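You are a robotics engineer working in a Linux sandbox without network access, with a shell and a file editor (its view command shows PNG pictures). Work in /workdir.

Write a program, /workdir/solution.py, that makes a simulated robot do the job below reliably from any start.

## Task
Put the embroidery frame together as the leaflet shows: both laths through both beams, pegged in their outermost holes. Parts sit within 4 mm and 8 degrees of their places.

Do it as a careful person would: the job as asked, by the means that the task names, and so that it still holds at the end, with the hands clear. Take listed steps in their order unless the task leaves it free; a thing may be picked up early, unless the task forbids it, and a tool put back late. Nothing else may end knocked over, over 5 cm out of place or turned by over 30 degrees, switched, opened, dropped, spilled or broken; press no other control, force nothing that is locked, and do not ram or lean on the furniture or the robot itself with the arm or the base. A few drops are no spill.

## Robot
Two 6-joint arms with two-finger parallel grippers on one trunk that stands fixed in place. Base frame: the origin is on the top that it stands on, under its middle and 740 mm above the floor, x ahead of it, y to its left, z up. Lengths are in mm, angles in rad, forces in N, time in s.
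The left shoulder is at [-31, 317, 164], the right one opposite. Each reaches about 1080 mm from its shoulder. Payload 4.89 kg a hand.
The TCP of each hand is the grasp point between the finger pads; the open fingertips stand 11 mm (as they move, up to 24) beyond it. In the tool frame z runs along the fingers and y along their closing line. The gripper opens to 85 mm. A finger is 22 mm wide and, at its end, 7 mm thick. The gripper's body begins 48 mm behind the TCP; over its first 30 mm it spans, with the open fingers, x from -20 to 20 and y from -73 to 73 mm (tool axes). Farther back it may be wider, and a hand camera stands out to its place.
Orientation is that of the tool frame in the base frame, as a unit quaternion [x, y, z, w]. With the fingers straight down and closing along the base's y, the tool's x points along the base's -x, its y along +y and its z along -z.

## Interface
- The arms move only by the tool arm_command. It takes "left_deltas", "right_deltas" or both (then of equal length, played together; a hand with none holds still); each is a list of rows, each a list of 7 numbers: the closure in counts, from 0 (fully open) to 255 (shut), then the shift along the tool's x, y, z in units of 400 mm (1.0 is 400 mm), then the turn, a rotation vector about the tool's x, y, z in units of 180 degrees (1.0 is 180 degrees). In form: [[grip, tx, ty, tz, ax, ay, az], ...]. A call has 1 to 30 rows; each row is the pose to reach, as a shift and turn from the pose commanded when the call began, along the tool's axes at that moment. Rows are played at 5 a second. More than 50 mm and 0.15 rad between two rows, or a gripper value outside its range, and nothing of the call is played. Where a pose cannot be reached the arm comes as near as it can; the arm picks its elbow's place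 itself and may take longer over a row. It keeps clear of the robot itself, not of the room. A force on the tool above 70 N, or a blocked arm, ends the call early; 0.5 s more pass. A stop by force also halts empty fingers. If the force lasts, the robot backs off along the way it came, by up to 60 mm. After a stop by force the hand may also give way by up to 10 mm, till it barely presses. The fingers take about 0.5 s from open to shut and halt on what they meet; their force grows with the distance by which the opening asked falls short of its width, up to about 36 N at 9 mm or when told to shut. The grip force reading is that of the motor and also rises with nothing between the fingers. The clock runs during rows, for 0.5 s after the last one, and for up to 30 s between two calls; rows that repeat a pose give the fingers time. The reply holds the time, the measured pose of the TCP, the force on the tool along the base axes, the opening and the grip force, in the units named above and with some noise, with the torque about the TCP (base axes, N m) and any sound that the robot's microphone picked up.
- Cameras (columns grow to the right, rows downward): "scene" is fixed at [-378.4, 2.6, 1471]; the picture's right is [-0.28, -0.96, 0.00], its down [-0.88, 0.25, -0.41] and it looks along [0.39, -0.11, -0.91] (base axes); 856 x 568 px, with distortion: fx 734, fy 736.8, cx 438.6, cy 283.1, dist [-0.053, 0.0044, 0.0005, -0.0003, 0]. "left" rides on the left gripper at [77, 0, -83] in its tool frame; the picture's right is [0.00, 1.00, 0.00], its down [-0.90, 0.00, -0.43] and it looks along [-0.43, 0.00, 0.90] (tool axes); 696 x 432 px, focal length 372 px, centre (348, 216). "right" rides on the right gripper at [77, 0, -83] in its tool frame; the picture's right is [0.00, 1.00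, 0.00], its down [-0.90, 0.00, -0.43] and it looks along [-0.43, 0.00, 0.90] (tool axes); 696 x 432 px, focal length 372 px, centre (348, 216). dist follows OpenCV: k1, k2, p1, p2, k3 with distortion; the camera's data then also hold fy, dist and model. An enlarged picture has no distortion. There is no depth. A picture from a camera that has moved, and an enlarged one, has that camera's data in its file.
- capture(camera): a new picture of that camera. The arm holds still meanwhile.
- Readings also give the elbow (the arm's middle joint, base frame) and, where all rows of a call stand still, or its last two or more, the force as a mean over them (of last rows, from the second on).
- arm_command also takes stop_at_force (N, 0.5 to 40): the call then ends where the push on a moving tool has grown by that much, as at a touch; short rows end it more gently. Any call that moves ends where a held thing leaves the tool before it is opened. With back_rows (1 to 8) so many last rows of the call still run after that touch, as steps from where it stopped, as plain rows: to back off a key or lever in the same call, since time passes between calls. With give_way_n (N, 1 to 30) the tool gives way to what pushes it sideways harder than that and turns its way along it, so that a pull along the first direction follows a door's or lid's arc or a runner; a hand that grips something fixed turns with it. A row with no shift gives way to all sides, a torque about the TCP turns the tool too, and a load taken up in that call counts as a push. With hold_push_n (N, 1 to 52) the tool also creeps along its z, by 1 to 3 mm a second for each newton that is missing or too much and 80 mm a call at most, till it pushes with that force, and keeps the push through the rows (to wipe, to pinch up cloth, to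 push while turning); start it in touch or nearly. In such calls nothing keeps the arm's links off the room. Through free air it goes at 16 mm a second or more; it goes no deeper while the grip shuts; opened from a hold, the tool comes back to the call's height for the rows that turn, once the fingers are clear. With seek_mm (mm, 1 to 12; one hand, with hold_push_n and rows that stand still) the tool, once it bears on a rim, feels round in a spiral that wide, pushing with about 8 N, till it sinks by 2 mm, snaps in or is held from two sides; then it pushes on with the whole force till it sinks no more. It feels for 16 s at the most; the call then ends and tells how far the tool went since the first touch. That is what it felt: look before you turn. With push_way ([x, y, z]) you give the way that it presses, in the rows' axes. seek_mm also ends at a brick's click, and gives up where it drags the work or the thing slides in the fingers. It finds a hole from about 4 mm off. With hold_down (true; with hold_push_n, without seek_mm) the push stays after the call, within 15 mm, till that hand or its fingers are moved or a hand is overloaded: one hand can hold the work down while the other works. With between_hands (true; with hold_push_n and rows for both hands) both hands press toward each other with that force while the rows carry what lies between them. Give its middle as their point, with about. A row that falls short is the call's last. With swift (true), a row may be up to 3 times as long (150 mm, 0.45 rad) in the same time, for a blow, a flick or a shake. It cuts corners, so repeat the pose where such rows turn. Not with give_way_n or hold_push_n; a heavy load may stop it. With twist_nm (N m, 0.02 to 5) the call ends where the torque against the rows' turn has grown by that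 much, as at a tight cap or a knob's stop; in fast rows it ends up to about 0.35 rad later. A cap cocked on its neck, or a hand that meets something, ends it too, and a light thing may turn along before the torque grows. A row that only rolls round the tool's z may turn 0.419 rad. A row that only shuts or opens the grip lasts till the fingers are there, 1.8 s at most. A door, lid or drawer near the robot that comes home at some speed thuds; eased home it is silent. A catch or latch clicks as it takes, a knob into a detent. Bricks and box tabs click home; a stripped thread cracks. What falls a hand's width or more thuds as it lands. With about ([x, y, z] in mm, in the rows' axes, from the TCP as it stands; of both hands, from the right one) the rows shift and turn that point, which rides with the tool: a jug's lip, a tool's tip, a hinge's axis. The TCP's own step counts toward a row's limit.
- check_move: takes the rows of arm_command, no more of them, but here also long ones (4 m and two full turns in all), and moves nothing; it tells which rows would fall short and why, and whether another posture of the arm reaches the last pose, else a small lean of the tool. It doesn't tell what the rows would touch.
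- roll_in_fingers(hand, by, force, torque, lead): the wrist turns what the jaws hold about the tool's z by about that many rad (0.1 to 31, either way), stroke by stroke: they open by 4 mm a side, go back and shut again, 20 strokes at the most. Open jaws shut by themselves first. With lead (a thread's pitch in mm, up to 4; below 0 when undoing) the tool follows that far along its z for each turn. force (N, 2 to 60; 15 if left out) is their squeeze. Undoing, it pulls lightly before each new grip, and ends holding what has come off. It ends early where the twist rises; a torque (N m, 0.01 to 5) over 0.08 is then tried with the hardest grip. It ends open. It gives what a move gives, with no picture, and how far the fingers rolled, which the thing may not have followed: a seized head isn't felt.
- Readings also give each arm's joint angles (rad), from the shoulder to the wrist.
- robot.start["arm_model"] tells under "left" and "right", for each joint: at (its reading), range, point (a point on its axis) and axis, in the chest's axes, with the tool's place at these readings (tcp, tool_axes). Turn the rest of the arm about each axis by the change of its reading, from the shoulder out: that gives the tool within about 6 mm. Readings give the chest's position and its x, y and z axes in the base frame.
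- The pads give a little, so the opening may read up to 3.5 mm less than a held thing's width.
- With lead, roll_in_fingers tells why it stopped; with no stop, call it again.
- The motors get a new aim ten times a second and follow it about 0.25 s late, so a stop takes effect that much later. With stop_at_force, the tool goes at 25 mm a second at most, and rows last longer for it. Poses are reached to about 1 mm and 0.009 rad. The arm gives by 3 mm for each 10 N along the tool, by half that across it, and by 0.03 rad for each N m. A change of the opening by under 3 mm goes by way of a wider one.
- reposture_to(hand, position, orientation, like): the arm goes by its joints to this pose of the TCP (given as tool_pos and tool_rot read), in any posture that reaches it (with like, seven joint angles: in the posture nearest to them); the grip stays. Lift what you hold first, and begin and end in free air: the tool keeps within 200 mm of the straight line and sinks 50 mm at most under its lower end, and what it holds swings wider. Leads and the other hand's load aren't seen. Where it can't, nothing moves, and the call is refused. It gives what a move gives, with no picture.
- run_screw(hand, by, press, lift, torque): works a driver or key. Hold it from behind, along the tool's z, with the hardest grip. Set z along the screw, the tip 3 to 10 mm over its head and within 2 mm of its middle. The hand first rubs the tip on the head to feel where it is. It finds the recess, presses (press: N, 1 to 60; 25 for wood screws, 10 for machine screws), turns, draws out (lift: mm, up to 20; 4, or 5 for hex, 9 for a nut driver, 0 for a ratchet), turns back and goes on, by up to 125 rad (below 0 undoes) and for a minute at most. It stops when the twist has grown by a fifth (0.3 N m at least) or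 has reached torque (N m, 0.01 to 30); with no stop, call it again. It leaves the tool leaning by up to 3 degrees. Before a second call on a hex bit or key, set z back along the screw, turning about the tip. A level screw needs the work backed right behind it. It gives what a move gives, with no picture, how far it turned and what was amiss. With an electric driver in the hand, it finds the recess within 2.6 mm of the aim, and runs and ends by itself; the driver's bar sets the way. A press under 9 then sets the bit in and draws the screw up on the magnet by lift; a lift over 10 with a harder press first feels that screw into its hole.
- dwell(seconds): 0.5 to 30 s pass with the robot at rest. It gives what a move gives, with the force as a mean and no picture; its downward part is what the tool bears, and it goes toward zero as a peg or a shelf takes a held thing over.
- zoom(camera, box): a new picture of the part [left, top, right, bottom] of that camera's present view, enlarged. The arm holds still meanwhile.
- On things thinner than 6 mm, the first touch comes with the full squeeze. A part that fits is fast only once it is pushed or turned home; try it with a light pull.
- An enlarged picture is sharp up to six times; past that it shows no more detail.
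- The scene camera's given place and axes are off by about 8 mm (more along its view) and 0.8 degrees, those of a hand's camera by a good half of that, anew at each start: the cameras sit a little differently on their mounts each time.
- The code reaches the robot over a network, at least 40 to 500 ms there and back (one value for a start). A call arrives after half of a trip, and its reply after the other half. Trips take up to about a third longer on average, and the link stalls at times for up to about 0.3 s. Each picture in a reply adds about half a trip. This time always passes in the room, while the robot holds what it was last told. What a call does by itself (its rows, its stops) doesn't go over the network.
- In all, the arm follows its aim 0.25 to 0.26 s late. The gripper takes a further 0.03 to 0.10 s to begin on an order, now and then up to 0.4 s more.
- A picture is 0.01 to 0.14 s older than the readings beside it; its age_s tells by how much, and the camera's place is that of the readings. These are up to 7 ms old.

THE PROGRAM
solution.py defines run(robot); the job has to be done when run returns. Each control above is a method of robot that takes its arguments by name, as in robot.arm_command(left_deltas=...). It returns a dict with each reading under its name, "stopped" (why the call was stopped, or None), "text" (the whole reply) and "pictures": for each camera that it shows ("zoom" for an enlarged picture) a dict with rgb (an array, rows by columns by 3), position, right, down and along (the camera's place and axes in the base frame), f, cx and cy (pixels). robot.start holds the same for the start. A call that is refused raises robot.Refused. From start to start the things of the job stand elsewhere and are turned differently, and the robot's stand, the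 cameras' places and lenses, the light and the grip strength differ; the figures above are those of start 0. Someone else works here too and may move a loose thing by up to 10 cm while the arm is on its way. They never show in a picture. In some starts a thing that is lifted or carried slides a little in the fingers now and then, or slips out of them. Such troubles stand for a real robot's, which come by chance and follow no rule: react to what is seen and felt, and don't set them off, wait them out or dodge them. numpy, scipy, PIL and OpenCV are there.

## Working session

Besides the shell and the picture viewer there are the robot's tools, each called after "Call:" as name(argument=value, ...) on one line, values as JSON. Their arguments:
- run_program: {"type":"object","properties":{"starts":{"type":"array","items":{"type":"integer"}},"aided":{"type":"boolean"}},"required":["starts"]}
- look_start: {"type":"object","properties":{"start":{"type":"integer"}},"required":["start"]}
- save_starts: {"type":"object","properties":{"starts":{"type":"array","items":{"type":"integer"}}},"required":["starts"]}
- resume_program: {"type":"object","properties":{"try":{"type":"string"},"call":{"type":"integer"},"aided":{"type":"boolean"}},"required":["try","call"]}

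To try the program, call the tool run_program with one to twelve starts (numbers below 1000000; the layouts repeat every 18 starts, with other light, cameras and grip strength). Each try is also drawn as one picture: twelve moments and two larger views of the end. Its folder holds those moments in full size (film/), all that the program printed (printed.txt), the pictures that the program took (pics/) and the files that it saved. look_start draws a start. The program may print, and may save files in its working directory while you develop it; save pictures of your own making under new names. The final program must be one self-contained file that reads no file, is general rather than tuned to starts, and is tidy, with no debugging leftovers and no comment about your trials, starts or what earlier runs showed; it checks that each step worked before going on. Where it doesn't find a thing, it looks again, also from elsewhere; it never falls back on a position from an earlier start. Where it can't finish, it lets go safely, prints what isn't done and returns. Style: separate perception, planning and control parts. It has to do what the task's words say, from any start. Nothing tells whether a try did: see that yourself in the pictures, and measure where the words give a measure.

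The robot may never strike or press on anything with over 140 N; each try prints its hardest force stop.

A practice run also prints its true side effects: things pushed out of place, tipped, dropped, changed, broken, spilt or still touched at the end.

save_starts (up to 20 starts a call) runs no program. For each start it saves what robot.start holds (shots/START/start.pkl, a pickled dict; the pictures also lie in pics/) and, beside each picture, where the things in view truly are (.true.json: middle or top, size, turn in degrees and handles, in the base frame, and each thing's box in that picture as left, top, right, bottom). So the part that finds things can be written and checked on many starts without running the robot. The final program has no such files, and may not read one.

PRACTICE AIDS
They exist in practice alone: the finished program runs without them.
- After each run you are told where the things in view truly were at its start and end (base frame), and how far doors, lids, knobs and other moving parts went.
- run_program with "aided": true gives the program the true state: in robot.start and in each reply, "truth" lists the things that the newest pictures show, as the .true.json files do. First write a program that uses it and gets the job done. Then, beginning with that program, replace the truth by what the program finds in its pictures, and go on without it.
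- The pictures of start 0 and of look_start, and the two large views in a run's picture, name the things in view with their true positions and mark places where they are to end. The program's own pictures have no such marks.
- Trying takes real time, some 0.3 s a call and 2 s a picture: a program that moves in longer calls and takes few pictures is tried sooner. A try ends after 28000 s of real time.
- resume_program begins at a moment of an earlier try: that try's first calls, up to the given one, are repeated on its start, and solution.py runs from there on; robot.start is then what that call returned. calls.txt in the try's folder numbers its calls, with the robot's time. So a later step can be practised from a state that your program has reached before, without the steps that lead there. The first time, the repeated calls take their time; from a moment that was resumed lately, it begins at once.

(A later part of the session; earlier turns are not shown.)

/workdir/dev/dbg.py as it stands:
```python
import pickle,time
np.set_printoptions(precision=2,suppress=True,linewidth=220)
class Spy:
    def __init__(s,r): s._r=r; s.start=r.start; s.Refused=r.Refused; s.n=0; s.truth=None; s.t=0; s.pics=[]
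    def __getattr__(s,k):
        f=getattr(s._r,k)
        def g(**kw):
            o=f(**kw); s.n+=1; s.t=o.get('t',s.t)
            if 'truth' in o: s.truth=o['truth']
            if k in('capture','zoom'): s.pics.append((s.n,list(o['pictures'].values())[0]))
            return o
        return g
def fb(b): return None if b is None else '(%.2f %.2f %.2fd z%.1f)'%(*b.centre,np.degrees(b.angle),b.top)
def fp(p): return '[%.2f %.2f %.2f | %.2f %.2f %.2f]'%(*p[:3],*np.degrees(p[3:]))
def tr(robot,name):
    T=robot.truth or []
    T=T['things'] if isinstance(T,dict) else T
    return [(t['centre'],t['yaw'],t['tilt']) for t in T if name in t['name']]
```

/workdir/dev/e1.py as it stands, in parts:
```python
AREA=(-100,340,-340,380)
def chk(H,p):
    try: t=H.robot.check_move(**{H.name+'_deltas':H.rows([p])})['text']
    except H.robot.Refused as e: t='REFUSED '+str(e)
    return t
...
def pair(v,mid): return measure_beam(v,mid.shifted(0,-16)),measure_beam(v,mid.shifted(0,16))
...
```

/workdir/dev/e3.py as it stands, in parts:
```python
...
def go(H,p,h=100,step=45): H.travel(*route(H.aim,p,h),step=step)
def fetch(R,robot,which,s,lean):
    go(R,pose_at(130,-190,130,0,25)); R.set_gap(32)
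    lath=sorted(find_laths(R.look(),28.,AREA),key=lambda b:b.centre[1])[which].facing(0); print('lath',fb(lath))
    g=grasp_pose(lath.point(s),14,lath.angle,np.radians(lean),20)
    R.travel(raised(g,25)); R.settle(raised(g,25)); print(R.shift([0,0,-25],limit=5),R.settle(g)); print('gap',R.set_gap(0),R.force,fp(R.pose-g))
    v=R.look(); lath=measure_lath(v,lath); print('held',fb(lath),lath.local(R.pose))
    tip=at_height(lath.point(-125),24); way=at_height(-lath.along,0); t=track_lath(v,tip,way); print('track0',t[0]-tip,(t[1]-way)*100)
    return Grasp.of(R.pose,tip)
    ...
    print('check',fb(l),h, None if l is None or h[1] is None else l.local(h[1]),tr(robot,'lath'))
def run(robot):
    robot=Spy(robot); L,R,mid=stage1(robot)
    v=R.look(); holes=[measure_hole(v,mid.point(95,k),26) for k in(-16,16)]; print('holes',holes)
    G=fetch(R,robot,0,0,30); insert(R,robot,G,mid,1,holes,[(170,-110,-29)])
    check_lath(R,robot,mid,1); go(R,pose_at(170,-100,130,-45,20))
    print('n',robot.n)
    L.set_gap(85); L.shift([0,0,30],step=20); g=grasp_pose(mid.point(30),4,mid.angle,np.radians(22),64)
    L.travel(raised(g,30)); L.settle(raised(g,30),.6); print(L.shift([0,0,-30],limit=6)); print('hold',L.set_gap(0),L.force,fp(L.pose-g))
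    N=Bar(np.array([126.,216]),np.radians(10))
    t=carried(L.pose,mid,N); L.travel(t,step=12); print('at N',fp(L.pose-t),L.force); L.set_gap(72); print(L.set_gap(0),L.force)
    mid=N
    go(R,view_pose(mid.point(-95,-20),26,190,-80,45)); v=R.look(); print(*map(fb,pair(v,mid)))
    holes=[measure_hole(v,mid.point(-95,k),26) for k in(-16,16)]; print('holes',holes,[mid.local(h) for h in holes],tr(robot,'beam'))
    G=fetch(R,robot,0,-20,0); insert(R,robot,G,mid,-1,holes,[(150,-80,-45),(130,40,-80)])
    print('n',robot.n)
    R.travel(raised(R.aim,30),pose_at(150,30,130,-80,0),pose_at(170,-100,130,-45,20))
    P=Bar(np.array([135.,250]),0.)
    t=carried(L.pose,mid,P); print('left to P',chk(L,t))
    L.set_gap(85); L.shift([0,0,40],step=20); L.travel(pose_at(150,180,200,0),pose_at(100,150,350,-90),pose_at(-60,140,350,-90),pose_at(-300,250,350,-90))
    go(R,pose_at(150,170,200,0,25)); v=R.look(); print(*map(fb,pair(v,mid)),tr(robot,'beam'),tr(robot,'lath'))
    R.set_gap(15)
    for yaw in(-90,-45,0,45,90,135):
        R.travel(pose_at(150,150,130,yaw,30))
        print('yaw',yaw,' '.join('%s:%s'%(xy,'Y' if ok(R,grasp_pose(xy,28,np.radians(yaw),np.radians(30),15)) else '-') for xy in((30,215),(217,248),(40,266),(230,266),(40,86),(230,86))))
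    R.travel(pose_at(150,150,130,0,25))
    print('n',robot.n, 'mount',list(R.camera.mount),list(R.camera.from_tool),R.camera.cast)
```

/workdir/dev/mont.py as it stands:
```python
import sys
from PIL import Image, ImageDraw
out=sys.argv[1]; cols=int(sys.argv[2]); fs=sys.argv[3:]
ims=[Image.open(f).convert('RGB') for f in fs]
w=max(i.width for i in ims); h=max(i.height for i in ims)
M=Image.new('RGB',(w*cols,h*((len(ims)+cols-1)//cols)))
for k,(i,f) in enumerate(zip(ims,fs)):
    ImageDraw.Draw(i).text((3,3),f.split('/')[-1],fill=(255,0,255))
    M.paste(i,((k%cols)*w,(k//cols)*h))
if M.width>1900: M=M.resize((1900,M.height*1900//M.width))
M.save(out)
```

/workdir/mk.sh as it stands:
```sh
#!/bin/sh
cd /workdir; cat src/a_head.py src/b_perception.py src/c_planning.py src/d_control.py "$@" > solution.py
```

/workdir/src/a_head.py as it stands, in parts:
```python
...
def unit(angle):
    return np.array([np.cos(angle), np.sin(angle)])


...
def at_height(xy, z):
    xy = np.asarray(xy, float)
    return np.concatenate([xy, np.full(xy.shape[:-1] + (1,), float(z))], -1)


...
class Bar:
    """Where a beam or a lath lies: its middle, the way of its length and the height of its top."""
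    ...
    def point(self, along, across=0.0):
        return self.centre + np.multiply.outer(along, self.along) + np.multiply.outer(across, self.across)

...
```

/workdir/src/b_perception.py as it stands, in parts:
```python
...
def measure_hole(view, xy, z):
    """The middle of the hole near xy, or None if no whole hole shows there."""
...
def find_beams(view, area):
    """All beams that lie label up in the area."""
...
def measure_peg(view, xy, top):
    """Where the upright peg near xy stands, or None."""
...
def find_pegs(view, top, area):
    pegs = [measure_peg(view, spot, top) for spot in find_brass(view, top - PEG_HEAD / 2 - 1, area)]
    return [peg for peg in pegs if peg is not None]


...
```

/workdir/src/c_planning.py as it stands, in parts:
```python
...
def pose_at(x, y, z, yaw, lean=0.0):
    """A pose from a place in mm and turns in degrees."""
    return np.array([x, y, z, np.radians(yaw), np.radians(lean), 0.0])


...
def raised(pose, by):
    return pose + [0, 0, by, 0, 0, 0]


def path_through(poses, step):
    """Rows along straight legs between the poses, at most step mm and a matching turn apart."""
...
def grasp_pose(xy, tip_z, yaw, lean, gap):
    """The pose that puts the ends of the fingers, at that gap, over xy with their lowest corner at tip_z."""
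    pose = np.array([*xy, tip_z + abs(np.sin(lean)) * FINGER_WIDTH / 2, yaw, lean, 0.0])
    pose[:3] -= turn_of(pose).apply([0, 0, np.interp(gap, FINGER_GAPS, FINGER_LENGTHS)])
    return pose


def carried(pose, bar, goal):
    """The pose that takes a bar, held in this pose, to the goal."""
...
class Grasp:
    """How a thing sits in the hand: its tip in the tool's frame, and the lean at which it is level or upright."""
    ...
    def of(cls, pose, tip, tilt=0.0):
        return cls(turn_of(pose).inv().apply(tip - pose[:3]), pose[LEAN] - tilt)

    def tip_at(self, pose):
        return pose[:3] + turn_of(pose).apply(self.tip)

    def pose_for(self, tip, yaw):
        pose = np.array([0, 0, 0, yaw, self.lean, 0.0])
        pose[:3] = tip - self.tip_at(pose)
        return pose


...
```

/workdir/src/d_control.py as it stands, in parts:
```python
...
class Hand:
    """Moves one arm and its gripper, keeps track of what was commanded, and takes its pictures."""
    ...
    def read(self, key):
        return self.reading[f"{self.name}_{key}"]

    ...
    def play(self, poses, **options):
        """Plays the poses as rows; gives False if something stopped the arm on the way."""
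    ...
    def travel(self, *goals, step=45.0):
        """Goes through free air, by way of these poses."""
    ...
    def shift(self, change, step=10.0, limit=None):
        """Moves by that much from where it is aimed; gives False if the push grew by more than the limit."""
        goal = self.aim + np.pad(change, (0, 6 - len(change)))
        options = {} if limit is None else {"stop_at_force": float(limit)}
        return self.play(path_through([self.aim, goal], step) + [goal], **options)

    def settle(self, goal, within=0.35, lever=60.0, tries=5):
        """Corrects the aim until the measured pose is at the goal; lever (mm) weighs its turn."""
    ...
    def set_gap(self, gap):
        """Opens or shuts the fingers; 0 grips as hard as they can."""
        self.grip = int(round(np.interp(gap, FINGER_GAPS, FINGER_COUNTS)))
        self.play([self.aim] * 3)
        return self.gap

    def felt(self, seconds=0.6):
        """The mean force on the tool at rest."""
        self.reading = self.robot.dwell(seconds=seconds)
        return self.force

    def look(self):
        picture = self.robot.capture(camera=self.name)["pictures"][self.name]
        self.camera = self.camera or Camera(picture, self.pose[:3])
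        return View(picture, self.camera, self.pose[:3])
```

View /workdir/dev/m1.png

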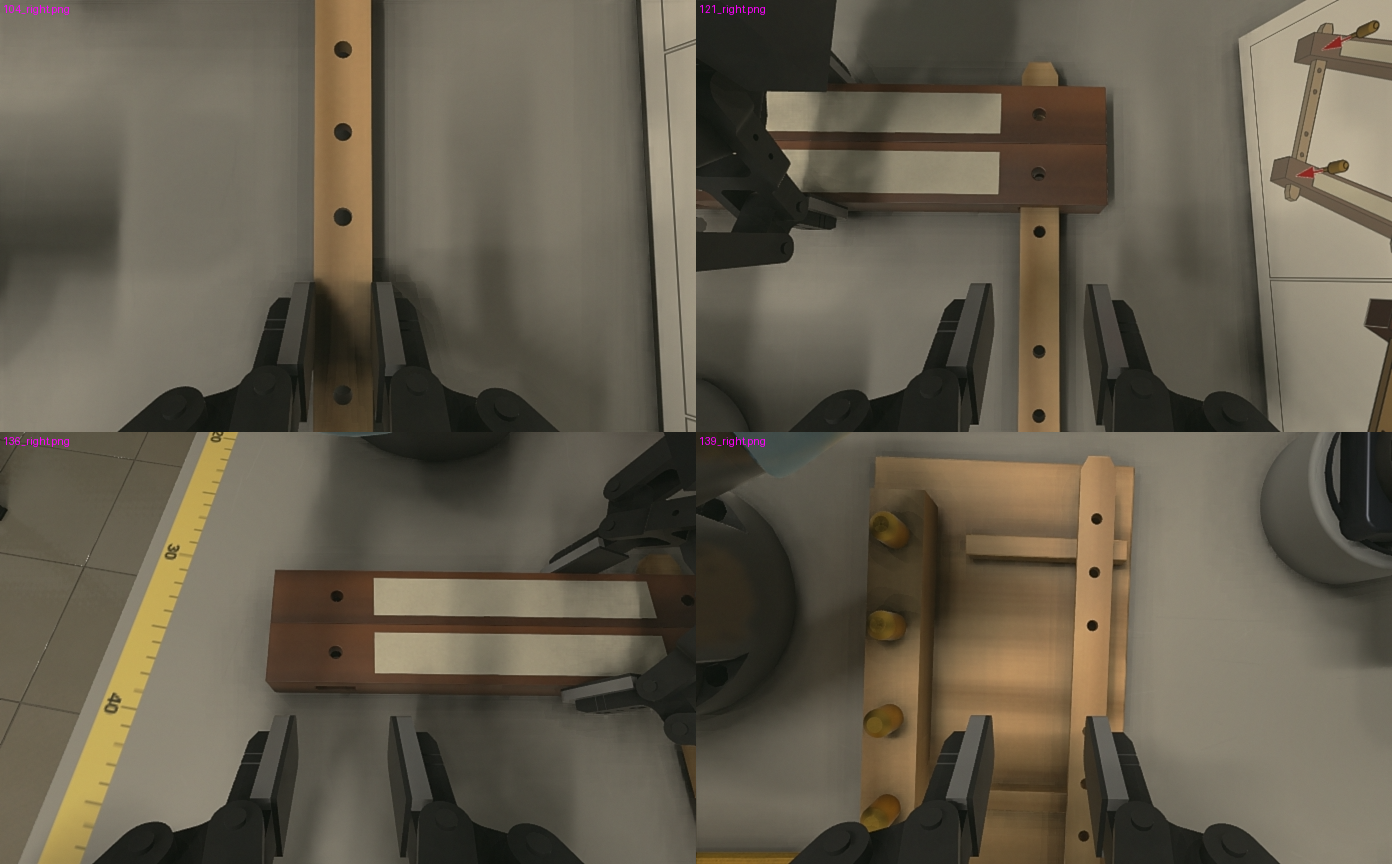

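```bash
cd /workdir; python - <<'EOF'
p='dev/e3.py'; s=open(p).read()
s=s.replace("go(R,pose_at(130,-190,130,0,25)); R.set_gap(32)\n","R.set_gap(85); go(R,pose_at(160,-190,150,0,25))\n")
s=s.replace("R.travel(raised(g,25)); R.settle(raised(g,25)); print(R.shift([0,0,-25],limit=5)","R.set_gap(32); R.travel(raised(g,25)); R.settle(raised(g,25),.6); print(R.shift([0,0,-25],limit=5)")
s=s.replace("def run(robot):",'''def get_peg(R,robot):
    R.set_gap(85); go(R,pose_at(150,-150,150,90,30)); go(R,pose_at(108,-250,120,90,32)); v=R.look(); P=find_pegs(v,53.,AREA); print('pegs',P,tr(robot,'peg'))
    p=max(P,key=lambda p:p[0]); R.set_gap(30)
    g=grasp_pose(p+[0,-4],36,np.pi/2,np.radians(30),15); R.travel(raised(g,28)); q=measure_peg(R.look(),p,53.); print('hover',q,p); p=p if q is None else q
    g=grasp_pose(p+[0,-4],36,np.pi/2,np.radians(30),15); R.settle(raised(g,28),.6); print(R.shift([0,0,-28],limit=5),R.settle(g,.6),fp(R.pose-g)); print('gap',R.set_gap(0),R.force,fp(R.pose-g))
    q=measure_peg(R.look(),p,53.); print('held',q); G=Grasp.of(R.pose,at_height(p if q is None else q,10)); print(G)
    for k in range(3): R.shift([0,0,11],step=6); print('   lift',R.force)
    return G
def put_peg(R,robot,G,hole,yaw,off=(0,0)):
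    yaw=np.radians(yaw); go(R,pose_at(150,-150,120,90,30),110,30)
    go(R,G.pose_for(at_height(hole+22*unit(yaw),42),yaw),110,30); v=R.look(); h=measure_hole(v,hole,26.); T=G.tip_at(R.pose); q=measure_peg(v,T[:2],T[2]+43); print('hole',h,hole,'peg',None if q is None else q-T[:2])
    hole=hole if h is None else h
    t=G.pose_for(at_height(hole+off,30),yaw); R.travel(t,step=15); print(R.settle(t,.4),fp(R.pose-t)); F=R.felt()
    for k in range(7):
        o=R.shift([0,0,-4.2],step=2,limit=8); T=G.tip_at(R.pose); print('   in',o,T-at_height(hole,0),R.force-F)
        if not o: break
    R.look(); R.set_gap(30); R.shift([0,0,40],step=15); v=R.look(); print('seated',measure_peg(v,hole,45.),hole,tr(robot,'peg'))
def run(robot):''')
s=s.replace("    print('n',robot.n, 'mount'","""    print('n',robot.n, 'mount',list(R.camera.mount),list(R.camera.from_tool),R.camera.cast)
    a,b=pair(v,mid)
    put_peg(R,robot,get_peg(R,robot),b.point(95),0)
    put_peg(R,robot,get_peg(R,robot),b.point(-95),0,(1,1))
    go(R,pose_at(150,170,200,0,25)); v=R.look(); a,b=pair(v,mid); print(fb(a),fb(b),tr(robot,'beam'),tr(robot,'lath'))
    R.set_gap(0); g=grasp_pose(a.point(0,-3),26.5,a.angle,0,0); R.travel(raised(g,30),raised(g,5)); F=R.felt(); print(R.shift([0,0,-9],step=1.5,limit=3),R.felt()-F,fp(R.pose-g))
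    R.play(path_through([R.aim,R.aim-np.array([*a.across*36,0,0,0,0])],4),hold_push_n=7); print(R.reading['text'][:600],R.force-F,fp(R.pose-g)); R.aim=R.pose; R.shift([0,0,50],step=20)
    go(R,pose_at(150,170,200,0,25)); v=R.look(); print(*map(fb,find_beams(v,AREA)),tr(robot,'beam'),tr(robot,'lath'))
    print('n',robot.n, 'mount'""")
open(p,'w').write(s)
EOF
./mk.sh dev/dbg.py dev/e1.py dev/e3.py; python -c "import solution"
```

```text
(no output)
```

Call:
run_program(starts=[9,16], aided=true)

```text
start 9: the program crashed; ended at 218 s after 139 calls; force stops 0; side effects: frame beam a is still touched; frame beam b is still touched; picture: runs/023_start9/film.png
truly, at the start (base frame, mm): frame beam middle [99.0, 138.0, 13.0], turned -95.0 degrees; frame beam middle [92.0, 261.0, 13.0], turned -63.0 degrees; frame lath middle [108.0, -161.0, 24.0], turned -92.0 degrees; frame lath middle [106.0, -213.0, 24.0], turned -92.0 degrees; brass peg middle [29.0, -268.0, 32.0], turned 88.0 degrees; brass peg middle [79.0, -270.0, 32.0], turned 88.0 degrees; brass peg middle [129.0, -271.0, 32.0], turned 88.0 degrees; brass peg middle [179.0, -273.0, 32.0], turned 88.0 degrees; frame leaflet middle [408.0, 32.0, 133.0], turned -90.0 degrees; yellow t-shirt middle [322.0, -444.0, 9.0], its own corners (two of the hem, then the upper outer ends) [[388.0, -323.0, 2.0], [381.0, -324.0, 16.0], [459.0, -425.0, 9.0], [468.0, -435.0, 10.0]], the middle of its top edge [226.0, -347.0, 23.0], 32% lying open
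truly, at the end (base frame, mm): frame beam middle [119.0, 205.0, 13.0], turned -83.0 degrees; frame beam middle [115.0, 237.0, 14.0], turned -83.0 degrees; frame lath middle [56.0, 56.0, 4.0], turned -167.0 degrees; frame lath middle [222.0, 158.0, 12.0], turned -172.0 degrees; brass peg middle [29.0, -268.0, 32.0], turned 88.0 degrees; brass peg middle [79.0, -270.0, 32.0], turned 88.0 degrees; brass peg middle [129.0, -271.0, 32.0], turned 88.0 degrees; brass peg middle [179.0, -273.0, 32.0], turned 88.0 degrees; frame leaflet middle [408.0, 32.0, 133.0], turned -90.0 degrees; pink scarf middle [345.0, 508.0, 18.0], its own corners [[384.0, 483.0, 1.0], [445.0, 590.0, 1.0], [250.0, 601.0, 1.0], [215.0, 441.0, 1.0]], 37% lying open; lath board middle [106.0, -216.0, 17.0], turned -92.0 degrees
ath (106.10 -212.67 -2.04d z28.0)
True False
gap 19.9 [ 0.8 -0.6 -0.9] [0.36 0.10 0.32 | 0.13 0.27 0.04]
held (105.94 -212.64 -1.85d z28.0) [12.56  0.04]
track0 [-0.04 -0.   -0.29] [ 0.  0. -0.]
track (array([ 0.42, -0.04, -0.64]), array([ 0.27, -0.  , -0.05]))
target [189.76 -7.25 31.27 | -90.31 30.30 0.00]
pre in -4.8 lat 0.10 z 13.82 F [-0.6  0.2  0.2] L [-1.2 -0.3 -0.8]
True in 11.3 lat -0.33 z 13.09 F [ 1.2  0.4 -0.4] L [ 0.3 -1.  -1.7]
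True in 84.1 lat -0.52 z 13.15 F [ 0.8 -0.7 -1.3] L [-1.3  0.1  2. ]
fix in 82.6 lat -0.51 z 13.12 F [ 1.2 -0.3  0.2] L [ 0.2  0.8 -2.2]
check (189.86 92.92 -90.59d z16.0) [array([190.87, 151.57]), array([191.01, 183.38])] [-90.46   0.22] [([108.0, -161.0, 24.0], -92.0, 0), ([190.0, 93.0, 12.0], 179.0, 1), ([106.0, -216.0, 17.0], -92.0, 0)]
n 94
True
hold 64.1 [-0.2  0.8 -0.9] [0.85 1.42 0.41 | -0.10 -0.44 -0.27]
at N [0.28 0.28 0.70 | 0.05 -0.28 0.15] [ 0.2  0.7 -2.9]
63.6 [-1.  -0.3  1.7]
(128.12 201.88 9.76d z26.0) (122.67 233.37 9.78d z26.0)
holes [array([ 34.34, 185.76]), array([ 28.97, 217.27])] [array([-95.52, -13.86]), array([-95.34,  18.1 ])] [([128.0, 202.0, 13.0], -80.0, 0), ([123.0, 233.0, 13.0], -80.0, 0)]
lath (107.92 -160.67 -2.05d z28.0)
True False
gap 19.9 [-0.5 -0.4  1.2] [0.17 -0.45 0.59 | 0.10 -0.12 0.46]
held (108.17 -161.18 -1.91d z28.0) [-20.08   0.11]
track0 [ 0.03 -0.   -0.15] [-0.   -0.   -0.12]
track (array([-0.15, -0.1 , -0.41]), array([-0.15, -0.03, -0.39]))
target [56.52 61.81 28.71 | -80.00 0.10 0.00]
pre in -4.5 lat 0.08 z 15.57 F [ 0.3  0.  -0.9] L [-0.5  0.7  0.6]
False in 2.3 lat 0.06 z 14.67 F [-0.6 -0.3  0.7] L [ 0.  0. -1.]
False in 7.7 lat -0.45 z 14.20 F [-0.5  0.2  0.9] L [-0.3  0.2  2.2]
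fix in 37.7 lat -3.91 z 11.96 F [ -2.8 -17.9   0.3] L [ 2.4 17.8 -3.9]
fix in 37.7 lat -3.81 z 11.67 F [ -1.7 -17.2  -0.8] L [ 2.1 18.5 -2.7]
n 138
Traceback (most recent call last):
  File "solution.py", line 760, in run
    R.travel(raised(R.aim,30),pose_at(150,30,130,-80,0),pose_at(170,-100,130,-45,20))
    ~~~~~~~~^^^^^^^^^^^^^^^^^^^^^^^^^^^^^^^^^^^^^^^^^^^^^^^^^^^^^^^^^^^^^^^^^^^^^^^^^
  File "solution.py", line 579, in travel
    raise Trouble(f"the {self.name} arm did not get to {np.round(goals[-1][:3])}")
<run_path>.Trouble: the right arm did not get to [ 170. -100.  130.]

start 16: the program crashed; ended at 220 s after 143 calls; force stops 0; side effects: frame beam a is still touched; frame beam b is still touched; picture: runs/023_start16/film.png
truly, at the start (base frame, mm): frame beam middle [71.0, 129.0, 13.0], turned -68.0 degrees; frame beam middle [146.0, 304.0, 13.0], turned -102.0 degrees; frame lath middle [108.0, -160.0, 24.0], turned -90.0 degrees; frame lath middle [108.0, -212.0, 24.0], turned -90.0 degrees; brass peg middle [33.0, -270.0, 32.0], turned 90.0 degrees; brass peg middle [83.0, -270.0, 32.0], turned 90.0 degrees; brass peg middle [133.0, -270.0, 32.0], turned 90.0 degrees; brass peg middle [183.0, -270.0, 32.0], turned 90.0 degrees; frame leaflet middle [457.0, 65.0, 133.0], turned -80.0 degrees; yellow t-shirt middle [322.0, -444.0, 9.0], its own corners (two of the hem, then the upper outer ends) [[388.0, -323.0, 2.0], [381.0, -324.0, 16.0], [459.0, -425.0, 9.0], [468.0, -435.0, 10.0]], the middle of its top edge [226.0, -347.0, 23.0], 32% lying open
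truly, at the end (base frame, mm): frame beam middle [119.0, 205.0, 14.0], turned -84.0 degrees; frame beam middle [115.0, 236.0, 14.0], turned -84.0 degrees; frame lath middle [57.0, 56.0, 4.0], turned -166.0 degrees; frame lath middle [221.0, 156.0, 12.0], turned -173.0 degrees; brass peg middle [33.0, -270.0, 32.0], turned 90.0 degrees; brass peg middle [83.0, -270.0, 32.0], turned 90.0 degrees; brass peg middle [133.0, -270.0, 32.0], turned 90.0 degrees; brass peg middle [183.0, -270.0, 32.0], turned 90.0 degrees; frame leaflet middle [457.0, 65.0, 133.0], turned -80.0 degrees; pink scarf middle [345.0, 508.0, 18.0], its own corners [[384.0, 483.0, 1.0], [445.0, 590.0, 1.0], [250.0, 601.0, 1.0], [215.0, 441.0, 1.0]], 37% lying open; lath board middle [108.0, -215.0, 17.0], turned -90.0 degrees; peg board middle [198.0, 240.0, -332.0], turned -90.0 degrees
es [array([189.76, 153.06]), array([189.59, 184.99])]
lath (107.95 -211.88 -0.01d z28.0)
True False
gap 20.1 [-0.4 -0.1  0.1] [-0.21 0.39 0.12 | -0.54 0.13 0.27]
held (108.21 -211.42 -0.01d z28.0) [11.59 -0.08]
track0 [-0.01 -0.   -0.05] [-0.  -0.  -0.2]
track (array([ 0.33, -0.04, -0.29]), array([-0.34, -0.  , -0.03]))
target [190.25 -4.53 30.76 | -89.96 30.14 0.00]
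pre in -5.1 lat 1.09 z 14.10 F [ 0.4 -0.4 -1.1] L [-0.3 -0.8 -2.4]
True in 11.4 lat 0.30 z 13.53 F [ 0.1  0.1 -1.1] L [-0.2  0.2 -2.4]
True in 83.4 lat 0.45 z 13.30 F [ 1.2  0.7 -0.2] L [ 0.8 -0.3 -0.1]
check (189.89 95.10 -90.19d z16.0) [array([189.66, 153.1 ]), array([189.64, 185.08])] [-89.97  -0.54] [([108.0, -160.0, 24.0], -90.0, 0), ([190.0, 95.0, 12.0], 180.0, 1), ([108.0, -215.0, 17.0], -90.0, 0)]
n 103
True
hold 64.2 [-0.2  0.7 -0.4] [-0.11 0.10 -0.69 | -0.04 -0.55 -0.00]
at N [-1.51 0.45 0.30 | 0.09 0.17 -0.05] [-0.6 -0.5 -2.8]
64.0 [-1.   1.5  6.1]
(126.79 199.92 9.88d z26.0) (121.24 231.42 9.89d z26.0)
holes [array([ 33.1 , 183.75]), array([ 27.66, 215.16])] [array([-97.09, -15.63]), array([-96.99,  16.25])] [([127.0, 200.0, 13.0], -80.0, 0), ([121.0, 232.0, 13.0], -80.0, 0)]
lath (107.82 -159.87 -0.01d z28.0)
True True
gap 20.0 [ 0.  -0.4 -0.4] [-0.02 -0.23 -0.21 | 0.01 0.11 -0.00]
held (108.02 -160.06 0.02d z28.0) [-20.22  -0.03]
track0 [-0.03 -0.01 -0.12] [ 0.   -0.01 -0.24]
track (array([ 0.13,  0.03, -0.43]), array([ 0.1 ,  0.02, -0.58]))
target [54.91 59.72 27.72 | -80.00 0.45 0.00]
pre in -4.8 lat -0.26 z 17.17 F [-0.6 -0.5 -0.8] L [ 1.3  0.3 -2.2]
False in 3.7 lat -0.29 z 16.47 F [ 0.1  0.7 -0.4] L [-1.6  2.3  5.8]
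False in 10.1 lat -0.29 z 15.84 F [-0.6 -0.1 -0.5] L [-0.6  0.6 -1.8]
fix in 40.2 lat -4.08 z 13.03 F [ -2.3 -19.3   0.5] L [ 2.4 18.9 -3.4]
fix in 40.1 lat -4.10 z 13.03 F [ -1.5 -17.9  -0.7] L [ 1.9 19.6 -3.2]
n 142
Traceback (most recent call last):
  File "solution.py", line 760, in run
    R.travel(raised(R.aim,30),pose_at(150,30,130,-80,0),pose_at(170,-100,130,-45,20))
    ~~~~~~~~^^^^^^^^^^^^^^^^^^^^^^^^^^^^^^^^^^^^^^^^^^^^^^^^^^^^^^^^^^^^^^^^^^^^^^^^^
  File "solution.py", line 579, in travel
    raise Trouble(f"the {self.name} arm did not get to {np.round(goals[-1][:3])}")
<run_path>.Trouble: the right arm did not get to [ 170. -100.  130.]
```

```bash
cd /workdir; tail -32 runs/023_start16/calls.txt | cut -c1-330; ls runs/023_start16/film; python dev/mont.py dev/m1.png 2 $(ls runs/023_start16/pics/*right.png | tail -4)
```

```text
112 179.9 s arm_command
113 182.7 s arm_command
114 182.8 s capture
115 184.4 s arm_command
116 188.0 s arm_command
117 188.1 s capture
118 189.8 s arm_command
119 191.4 s arm_command
120 192.4 s arm_command
121 194.2 s arm_command
122 195.1 s arm_command
123 196.1 s arm_command
124 197.1 s arm_command
125 198.5 s arm_command
126 198.6 s capture
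127 200.0 s arm_command
128 205.0 s arm_command
129 205.1 s capture
130 206.1 s arm_command
131 207.1 s arm_command
132 208.1 s arm_command
133 209.0 s arm_command
134 210.0 s arm_command
135 211.0 s arm_command
136 212.0 s arm_command
137 213.6 s arm_command
138 214.9 s arm_command
139 216.5 s arm_command
140 217.3 s arm_command
141 218.7 s arm_command
142 219.5 s arm_command
143 220.3 s arm_command
00_0s.png
01_19s.png
02_31s.png
03_48s.png
04_64s.png
05_78s.png
06_99s.png
07_113s.png
08_140s.png
09_171s.png
10_190s.png
11_220s.png
```

View /workdir/dev/m1.png

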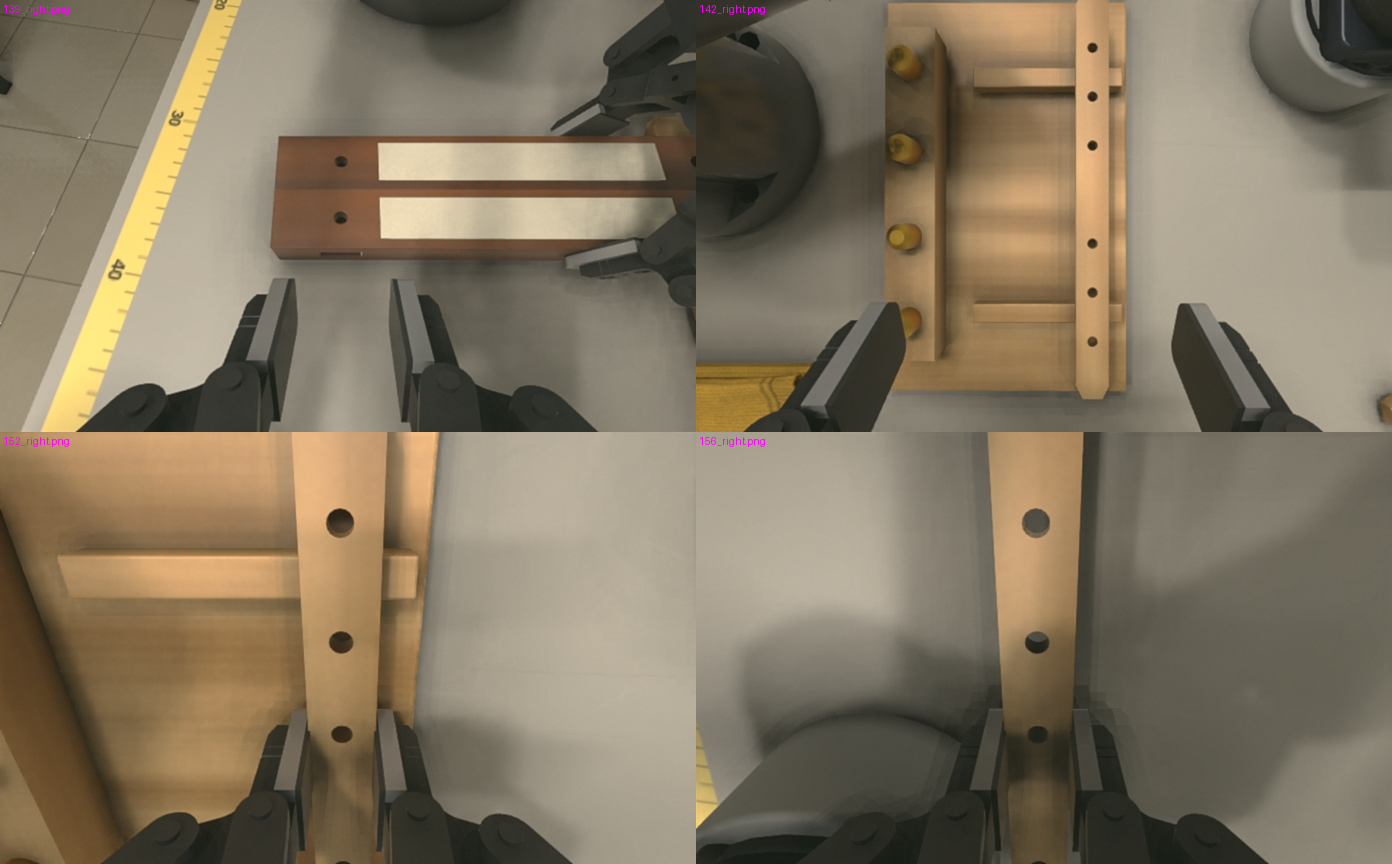

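View /workdir/runs/023_start16/film.png

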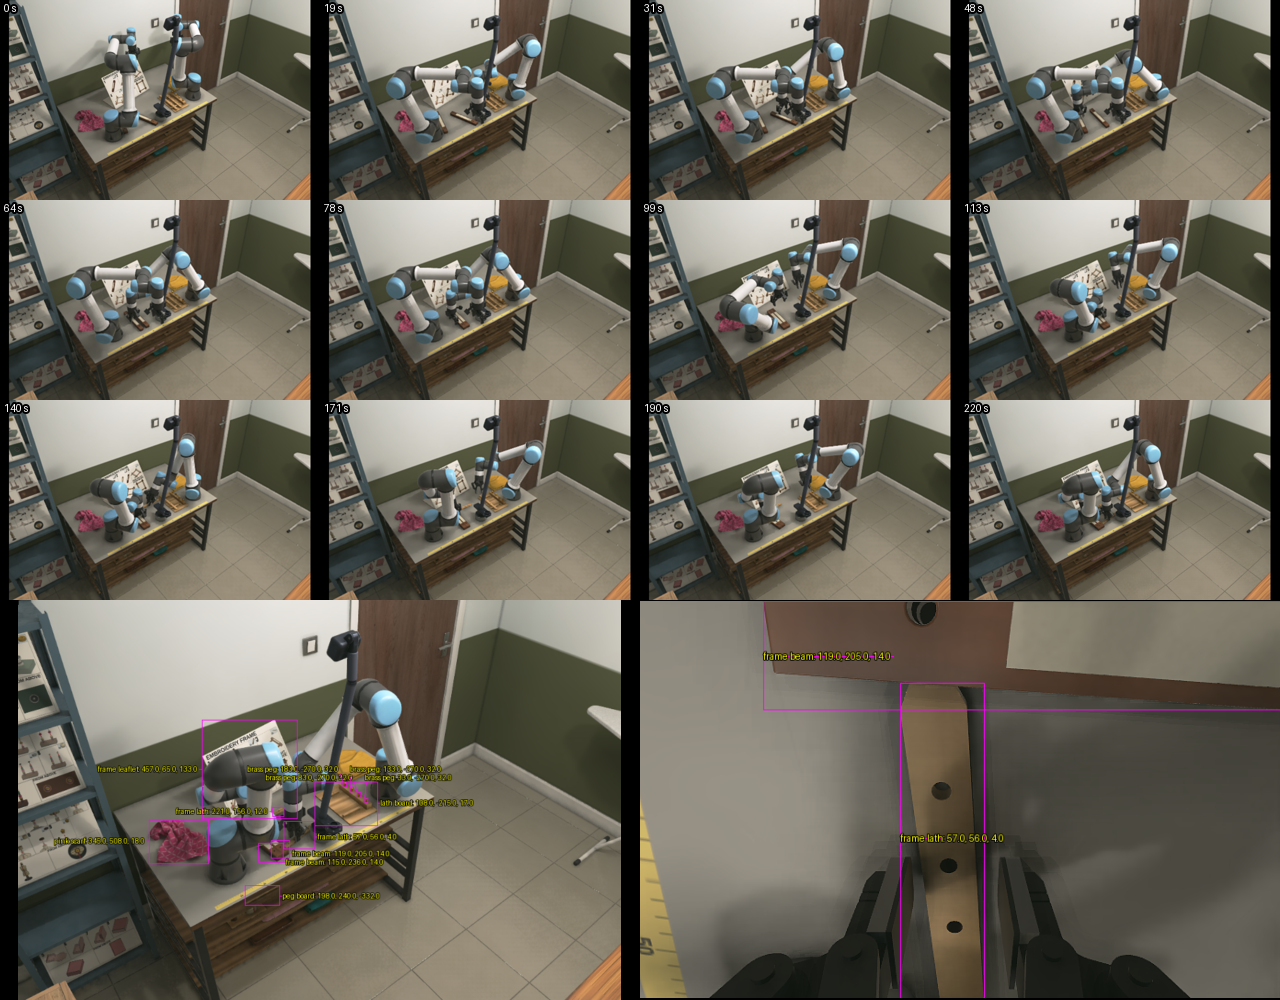

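```bash
cd /workdir; cat > dev/e4.py <<'EOF'
def run(robot):
    robot=Spy(robot); L,R=Hand(robot,'left'),Hand(robot,'right'); R.grip=L.grip=255
    print(fp(R.pose),fp(L.pose)); print(robot.start['text'])
    t=pose_at(54.91,59.72,27.72,-80,0.45); c=unit(np.radians(100))
    for d in (0,5,10,20,30,40,50,60,70,80,88):
        p=t.copy(); p[:2]+=c*d; print(d,chk(R,p)[:420])
    for lean in (5,10,15,20,-10):
        print('lean',lean,[ 'every row' in chk(R,np.array([*(t[:2]+c*d),t[2],t[3],np.radians(lean),0])) for d in (0,10,20,30,50,70,88)])
EOF
./mk.sh dev/dbg.py dev/e1.py dev/e4.py
```

```text
(no output)
```

Call:
resume_program(try="023_start16", call=128, aided=true)

```text
start 16: the program ran to its end; ended at 208 s after 46 calls; force stops 0; side effects: frame beam a is still touched; frame beam b is still touched; frame lath is still touched; picture: runs/024_start16/film.png
truly, at the start (base frame, mm): frame beam middle [71.0, 129.0, 13.0], turned -68.0 degrees; frame beam middle [146.0, 304.0, 13.0], turned -102.0 degrees; frame lath middle [108.0, -160.0, 24.0], turned -90.0 degrees; frame lath middle [108.0, -212.0, 24.0], turned -90.0 degrees; brass peg middle [33.0, -270.0, 32.0], turned 90.0 degrees; brass peg middle [83.0, -270.0, 32.0], turned 90.0 degrees; brass peg middle [133.0, -270.0, 32.0], turned 90.0 degrees; brass peg middle [183.0, -270.0, 32.0], turned 90.0 degrees; frame leaflet middle [457.0, 65.0, 133.0], turned -80.0 degrees; yellow t-shirt middle [322.0, -444.0, 9.0], its own corners (two of the hem, then the upper outer ends) [[388.0, -323.0, 2.0], [381.0, -324.0, 16.0], [459.0, -425.0, 9.0], [468.0, -435.0, 10.0]], the middle of its top edge [226.0, -347.0, 23.0], 32% lying open
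truly, at the end (base frame, mm): frame beam middle [127.0, 200.0, 13.0], turned -80.0 degrees; frame beam middle [121.0, 232.0, 13.0], turned -80.0 degrees; frame lath middle [58.0, 40.0, 20.0], turned -170.0 degrees; frame lath middle [230.0, 159.0, 12.0], turned -171.0 degrees; brass peg middle [33.0, -270.0, 32.0], turned 90.0 degrees; brass peg middle [83.0, -270.0, 32.0], turned 90.0 degrees; brass peg middle [133.0, -270.0, 32.0], turned 90.0 degrees; brass peg middle [183.0, -270.0, 32.0], turned 90.0 degrees; lath board middle [108.0, -215.0, 17.0], turned -90.0 degrees; frame leaflet middle [457.0, 65.0, 133.0], turned -80.0 degrees; pink scarf middle [345.0, 508.0, 18.0], its own corners [[384.0, 483.0, 1.0], [445.0, 590.0, 1.0], [250.0, 601.0, 1.0], [215.0, 441.0, 1.0]], 37% lying open; peg board middle [198.0, 240.0, -332.0], turned -90.0 degrees
: [0.8, -0.2, -2.4]
left_wrist_torque: [0.01, 0.16, -0.1]
left_finger_gap: 63.8
left_gripper_force: 40.9
left_joint angles: [0.232, -0.339, 0.0, 2.71, 2.025, 1.426, 0.382]
left_elbow: [-82.0, 444.2, 568.0]
right_tool_pos: [55.1, 59.7, 34.1]
right_tool_rot: [0.642, 0.767, -0.001, -0.001]
right_contact_force: [-0.3, 0.5, 0.1]
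right_wrist_torque: [0.04, -0.01, -0.04]
right_finger_gap: 19.9
right_gripper_force: 41.0
right_joint angles: [1.297, 0.255, 0.0, 2.183, 2.438, 1.567, 2.691]
right_elbow: [80.9, -314.3, 571.0]
right joints allow a turn about the tool's z of: [0.349, 0.0]
chest position: [0.1, 0.1, 164.1]
chest axes: [[1.0, 0.0, 0.0], [0.0, 1.0, 0.0], [0.0, 0.0, 1.0]]
0 right hand would fall short: row 1 (row 1: the arm would meet the robot's body; short by 3.0 mm and 0.0 rad; no clear posture reaches the last pose from here; it does with the tool turned by [-0.052, 0.262, 0.0] rad about the base axes)
5 right hand would fall short: row 1 (row 1: the arm would meet the robot's body; short by 3.0 mm and 0.0 rad; no clear posture reaches the last pose from here; it does with the tool turned by [-0.052, 0.262, 0.0] rad about the base axes)
10 every row is in reach
20 every row is in reach
30 every row is in reach
40 every row is in reach
50 every row is in reach
60 right hand would fall short: row 1 (row 1: the arm would meet the other arm; short by 9.0 mm and 0.0 rad; no clear posture reaches the last pose from here; it does with the tool turned by [0.157, 0.209, 0.0] rad about the base axes)
70 right hand would fall short: row 1 (row 1: the arm would meet the other arm; short by 19.0 mm and 0.0 rad; no clear posture reaches the last pose from here; it does with the tool turned by [0.157, 0.209, 0.0] rad about the base axes)
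80 right hand would fall short: row 1 (row 1: the arm would meet the other arm; short by 29.0 mm and 0.0 rad; no clear posture reaches the last pose from here; it does with the tool turned by [0.297, 0.436, 0.0] rad about the base axes)
88 right hand would fall short: row 1 (row 1: the arm would meet the other arm; short by 37.0 mm and 0.0 rad; no clear posture reaches the last pose from here; it does with the tool turned by [0.297, 0.436, 0.0] rad about the base axes)
lean 5 [False, False, True, True, True, False, False]
lean 10 [False, False, True, True, True, True, False]
lean 15 [False, False, True, True, True, True, False]
lean 20 [False, False, False, True, True, True, True]
lean -10 [True, True, True, True, False, False, False]
```

```bash
cd /workdir; cat > dev/e4.py <<'EOF'
def ok(H,p):
    t=chk(H,p); return 'Y' if 'every row is in reach' in t else 'b' if "robot's body" in t else 'o' if 'other arm' in t else '?'
def run(robot):
    robot=Spy(robot); L,R=Hand(robot,'left'),Hand(robot,'right'); R.grip=170; L.grip=255
    mid=Bar(np.array([94.7,168.6]),np.radians(.3))
    L.set_gap(85); L.shift([0,0,30],step=20); R.set_gap(20)
    for s,ll,N in((60,22,Bar(np.array([126.,233]),np.radians(10))),(60,30,Bar(np.array([122.,240]),np.radians(14))),(45,25,Bar(np.array([126.,230]),np.radians(10)))):
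        g=grasp_pose(mid.point(s),4,mid.angle,np.radians(ll),64)
        t=carried(g,mid,N); print('CASE',s,ll,fb(N),'left',ok(L,t)); R.travel(pose_at(150,-20,120,-70,10))
        L.travel(raised(g,30)); L.shift([0,0,-30],limit=6); L.set_gap(0); L.shift(t-g,step=12); mid=N; print(fp(L.pose-t),L.read('joint angles'))
        face=N.point(-95,-32)
        for lean in (0,10,20,30):
            print(' lean',lean,' '.join('%d%s'%(d,ok(R,grasp_pose(face-d*N.across,3,N.angle-np.pi/2,np.radians(lean),20))) for d in (140,130,120,110,100,90,80,50,40,30,20,10)))
        L.set_gap(85); L.shift([0,0,30],step=20)
EOF
./mk.sh dev/dbg.py dev/e1.py dev/e4.py
```

```text
(no output)
```

Call:
resume_program(try="023_start16", call=103, aided=true)

```text
start 16: the program ran to its end; ended at 211 s after 171 calls; force stops 0; side effects: none; picture: runs/025_start16/film.png
truly, at the start (base frame, mm): frame beam middle [71.0, 129.0, 13.0], turned -68.0 degrees; frame beam middle [146.0, 304.0, 13.0], turned -102.0 degrees; frame lath middle [108.0, -160.0, 24.0], turned -90.0 degrees; frame lath middle [108.0, -212.0, 24.0], turned -90.0 degrees; brass peg middle [33.0, -270.0, 32.0], turned 90.0 degrees; brass peg middle [83.0, -270.0, 32.0], turned 90.0 degrees; brass peg middle [133.0, -270.0, 32.0], turned 90.0 degrees; brass peg middle [183.0, -270.0, 32.0], turned 90.0 degrees; frame leaflet middle [457.0, 65.0, 133.0], turned -80.0 degrees; yellow t-shirt middle [322.0, -444.0, 9.0], its own corners (two of the hem, then the upper outer ends) [[388.0, -323.0, 2.0], [381.0, -324.0, 16.0], [459.0, -425.0, 9.0], [468.0, -435.0, 10.0]], the middle of its top edge [226.0, -347.0, 23.0], 32% lying open
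truly, at the end (base frame, mm): frame beam middle [125.0, 224.0, 13.0], turned -76.0 degrees; frame beam middle [117.0, 255.0, 13.0], turned -76.0 degrees; frame lath middle [108.0, -160.0, 24.0], turned -90.0 degrees; frame lath middle [231.0, 191.0, 12.0], turned -166.0 degrees; brass peg middle [33.0, -270.0, 32.0], turned 90.0 degrees; brass peg middle [83.0, -270.0, 32.0], turned 90.0 degrees; brass peg middle [133.0, -270.0, 32.0], turned 90.0 degrees; brass peg middle [183.0, -270.0, 32.0], turned 90.0 degrees; lath board middle [108.0, -215.0, 17.0], turned -90.0 degrees; frame leaflet middle [457.0, 65.0, 133.0], turned -80.0 degrees; pink scarf middle [345.0, 508.0, 18.0], its own corners [[384.0, 483.0, 1.0], [445.0, 590.0, 1.0], [250.0, 601.0, 1.0], [215.0, 441.0, 1.0]], 37% lying open; peg board middle [198.0, 240.0, -332.0], turned -90.0 degrees
CASE 60 22 (126.00 233.00 10.00d z26.0) left Y
[-0.78 0.62 1.01 | 0.07 -0.02 -0.09] [0.112, -0.305, 0.0, 2.683, 2.007, 1.466, 0.269]
 lean 0 140b 130b 120Y 110Y 100Y 90Y 80Y 50o 40o 30o 20o 10o
 lean 10 140b 130b 120b 110b 100Y 90Y 80Y 50o 40o 30o 20o 10o
 lean 20 140b 130b 120b 110b 100b 90Y 80Y 50Y 40Y 30Y 20o 10o
 lean 30 140b 130b 120b 110b 100b 90b 80b 50Y 40Y 30Y 20Y 10Y
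CASE 60 30 (122.00 240.00 14.00d z26.0) left Y
[-0.49 -0.18 0.93 | -0.20 0.00 -0.01] [0.002, -0.244, 0.0, 2.655, 1.901, 1.449, 0.211]
 lean 0 140b 130b 120Y 110Y 100Y 90Y 80Y 50o 40o 30o 20o 10o
 lean 10 140b 130b 120b 110Y 100Y 90Y 80Y 50o 40o 30o 20o 10o
 lean 20 140b 130b 120b 110b 100b 90Y 80Y 50Y 40Y 30o 20o 10o
 lean 30 140b 130b 120b 110b 100b 90b 80Y 50Y 40Y 30Y 20Y 10Y
CASE 45 25 (126.00 230.00 10.00d z26.0) left Y
[7.55 2.27 27.86 | -0.01 2.08 0.19] [0.101, -0.337, 0.0, 2.609, 1.815, 1.443, 0.248]
 lean 0 140b 130b 120b 110Y 100Y 90Y 80Y 50o 40o 30o 20o 10o
 lean 10 140b 130b 120b 110b 100Y 90Y 80Y 50o 40o 30o 20o 10o
 lean 20 140b 130b 120b 110b 100b 90b 80Y 50Y 40Y 30Y 20o 10o
 lean 30 140b 130b 120b 110b 100b 90b 80b 50Y 40Y 30Y 20Y 10Y
```

```bash
cd /workdir; python - <<'EOF'
import pickle
d=pickle.load(open('shots/0/start.pkl','rb'))
print(d.keys()); 
for k in ('left','right'): print(d['arm_model'][k])
EOF
grep -n "short" -r runs/02*/printed.txt | head -3; cat runs/024_start16/printed.txt | head -12
```

```text
dict_keys(['stopped', 'text', 't', 'left_tool_pos', 'left_tool_rot', 'left_contact_force', 'left_wrist_torque', 'left_finger_gap', 'left_gripper_force', 'left_joint angles', 'left_elbow', 'right_tool_pos', 'right_tool_rot', 'right_contact_force', 'right_wrist_torque', 'right_finger_gap', 'right_gripper_force', 'right_joint angles', 'right_elbow', 'chest position', 'chest axes', 'pictures', 'arm_model'])
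{'at': [0.72431, 0.14504, 0.0, 1.46311, 1.60815, 1.5708, 0.72431], 'range': [[-2.96706, 2.96706], [-1.65806, 1.95477], [0.0, 0.0], [0.03491, 2.86234], [-1.15192, 4.76475], [-2.96706, 2.96706], [-3.05433, 3.05433]], 'point': [[60.0, 420.0, 0.0], [-31.4, 316.6, 0.0], [-31.4, 316.6, 0.0], [101.4, 374.0, 420.6], [394.8, 114.5, 405.9], [310.6, 19.4, 405.9], [385.5, -46.9, 305.9]], 'axis': [[0.0, 0.0, -1.0], [0.6626, 0.749, 0.0], [0.0, 0.0, 0.0], [0.6626, 0.749, 0.0], [-0.6626, -0.749, 0.0], [0.749, -0.6626, 0.0001], [0.0, 0.0001, 1.0]], 'slides': [False, False, False, False, False, False, False], 'tcp': [385.5, -46.9, 163.9], 'tool_axes': [[-1.0, 0.0001, 0.0], [0.0001, 1.0, -0.0001], [0.0, -0.0001, -1.0]]}
{'at': [-0.81926, -0.11781, 0.0, 1.87553, 1.75877, 1.57062, -0.81908], 'range': [[-2.96706, 2.96706], [-1.65806, 1.95477], [0.0, 0.0], [0.03491, 2.86234], [-1.15192, 4.76475], [-2.96706, 2.96706], [-3.05433, 3.05433]], 'point': [[60.0, -420.0, 0.0], [160.8, -325.8, 0.0], [160.8, -325.8, 0.0], [31.0, -378.7, 422.1], [294.0, -660.1, 349.3], [386.8, -573.4, 349.3], [455.1, -646.6, 249.4]], 'axis': [[0.0, 0.0, 1.0], [0.7307, 0.6827, 0.0], [0.0, 0.0, 0.0], [0.7307, 0.6827, 0.0], [-0.7307, -0.6827, 0.0], [-0.6827, 0.7307, -0.0012], [0.001, -0.0007, -1.0]], 'slides': [False, False, False, False, False, False, False], 'tcp': [455.3, -646.7, 107.3], 'tool_axes': [[-1.0, 0.0001, -0.001], [0.0001, 1.0, -0.0007], [0.001, -0.0007, -1.0]]}
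runs/024_start16/printed.txt:22:0 right hand would fall short: row 1 (row 1: the arm would meet the robot's body; short by 3.0 mm and 0.0 rad; no clear posture reaches the last pose from here; it does with the tool turned by [-0.052, 0.262, 0.0] rad about the base axes)
runs/024_start16/printed.txt:23:5 right hand would fall short: row 1 (row 1: the arm would meet the robot's body; short by 3.0 mm and 0.0 rad; no clear posture reaches the last pose from here; it does with the tool turned by [-0.052, 0.262, 0.0] rad about the base axes)
runs/024_start16/printed.txt:29:60 right hand would fall short: row 1 (row 1: the arm would meet the other arm; short by 9.0 mm and 0.0 rad; no clear posture reaches the last pose from here; it does with the tool turned by [0.157, 0.209, 0.0] rad about the base axes)
[55.10 59.70 34.10 | -79.86 0.01 0.16] [161.50 222.10 24.10 | 9.93 21.51 -0.02]
t: 205.0
left_tool_pos: [161.5, 222.1, 24.1]
left_tool_rot: [-0.085, 0.979, -0.016, -0.186]
left_contact_force: [0.8, -0.2, -2.4]
left_wrist_torque: [0.01, 0.16, -0.1]
left_finger_gap: 63.8
left_gripper_force: 40.9
left_joint angles: [0.232, -0.339, 0.0, 2.71, 2.025, 1.426, 0.382]
left_elbow: [-82.0, 444.2, 568.0]
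right_tool_pos: [55.1, 59.7, 34.1]
right_tool_rot: [0.642, 0.767, -0.001, -0.001]
```

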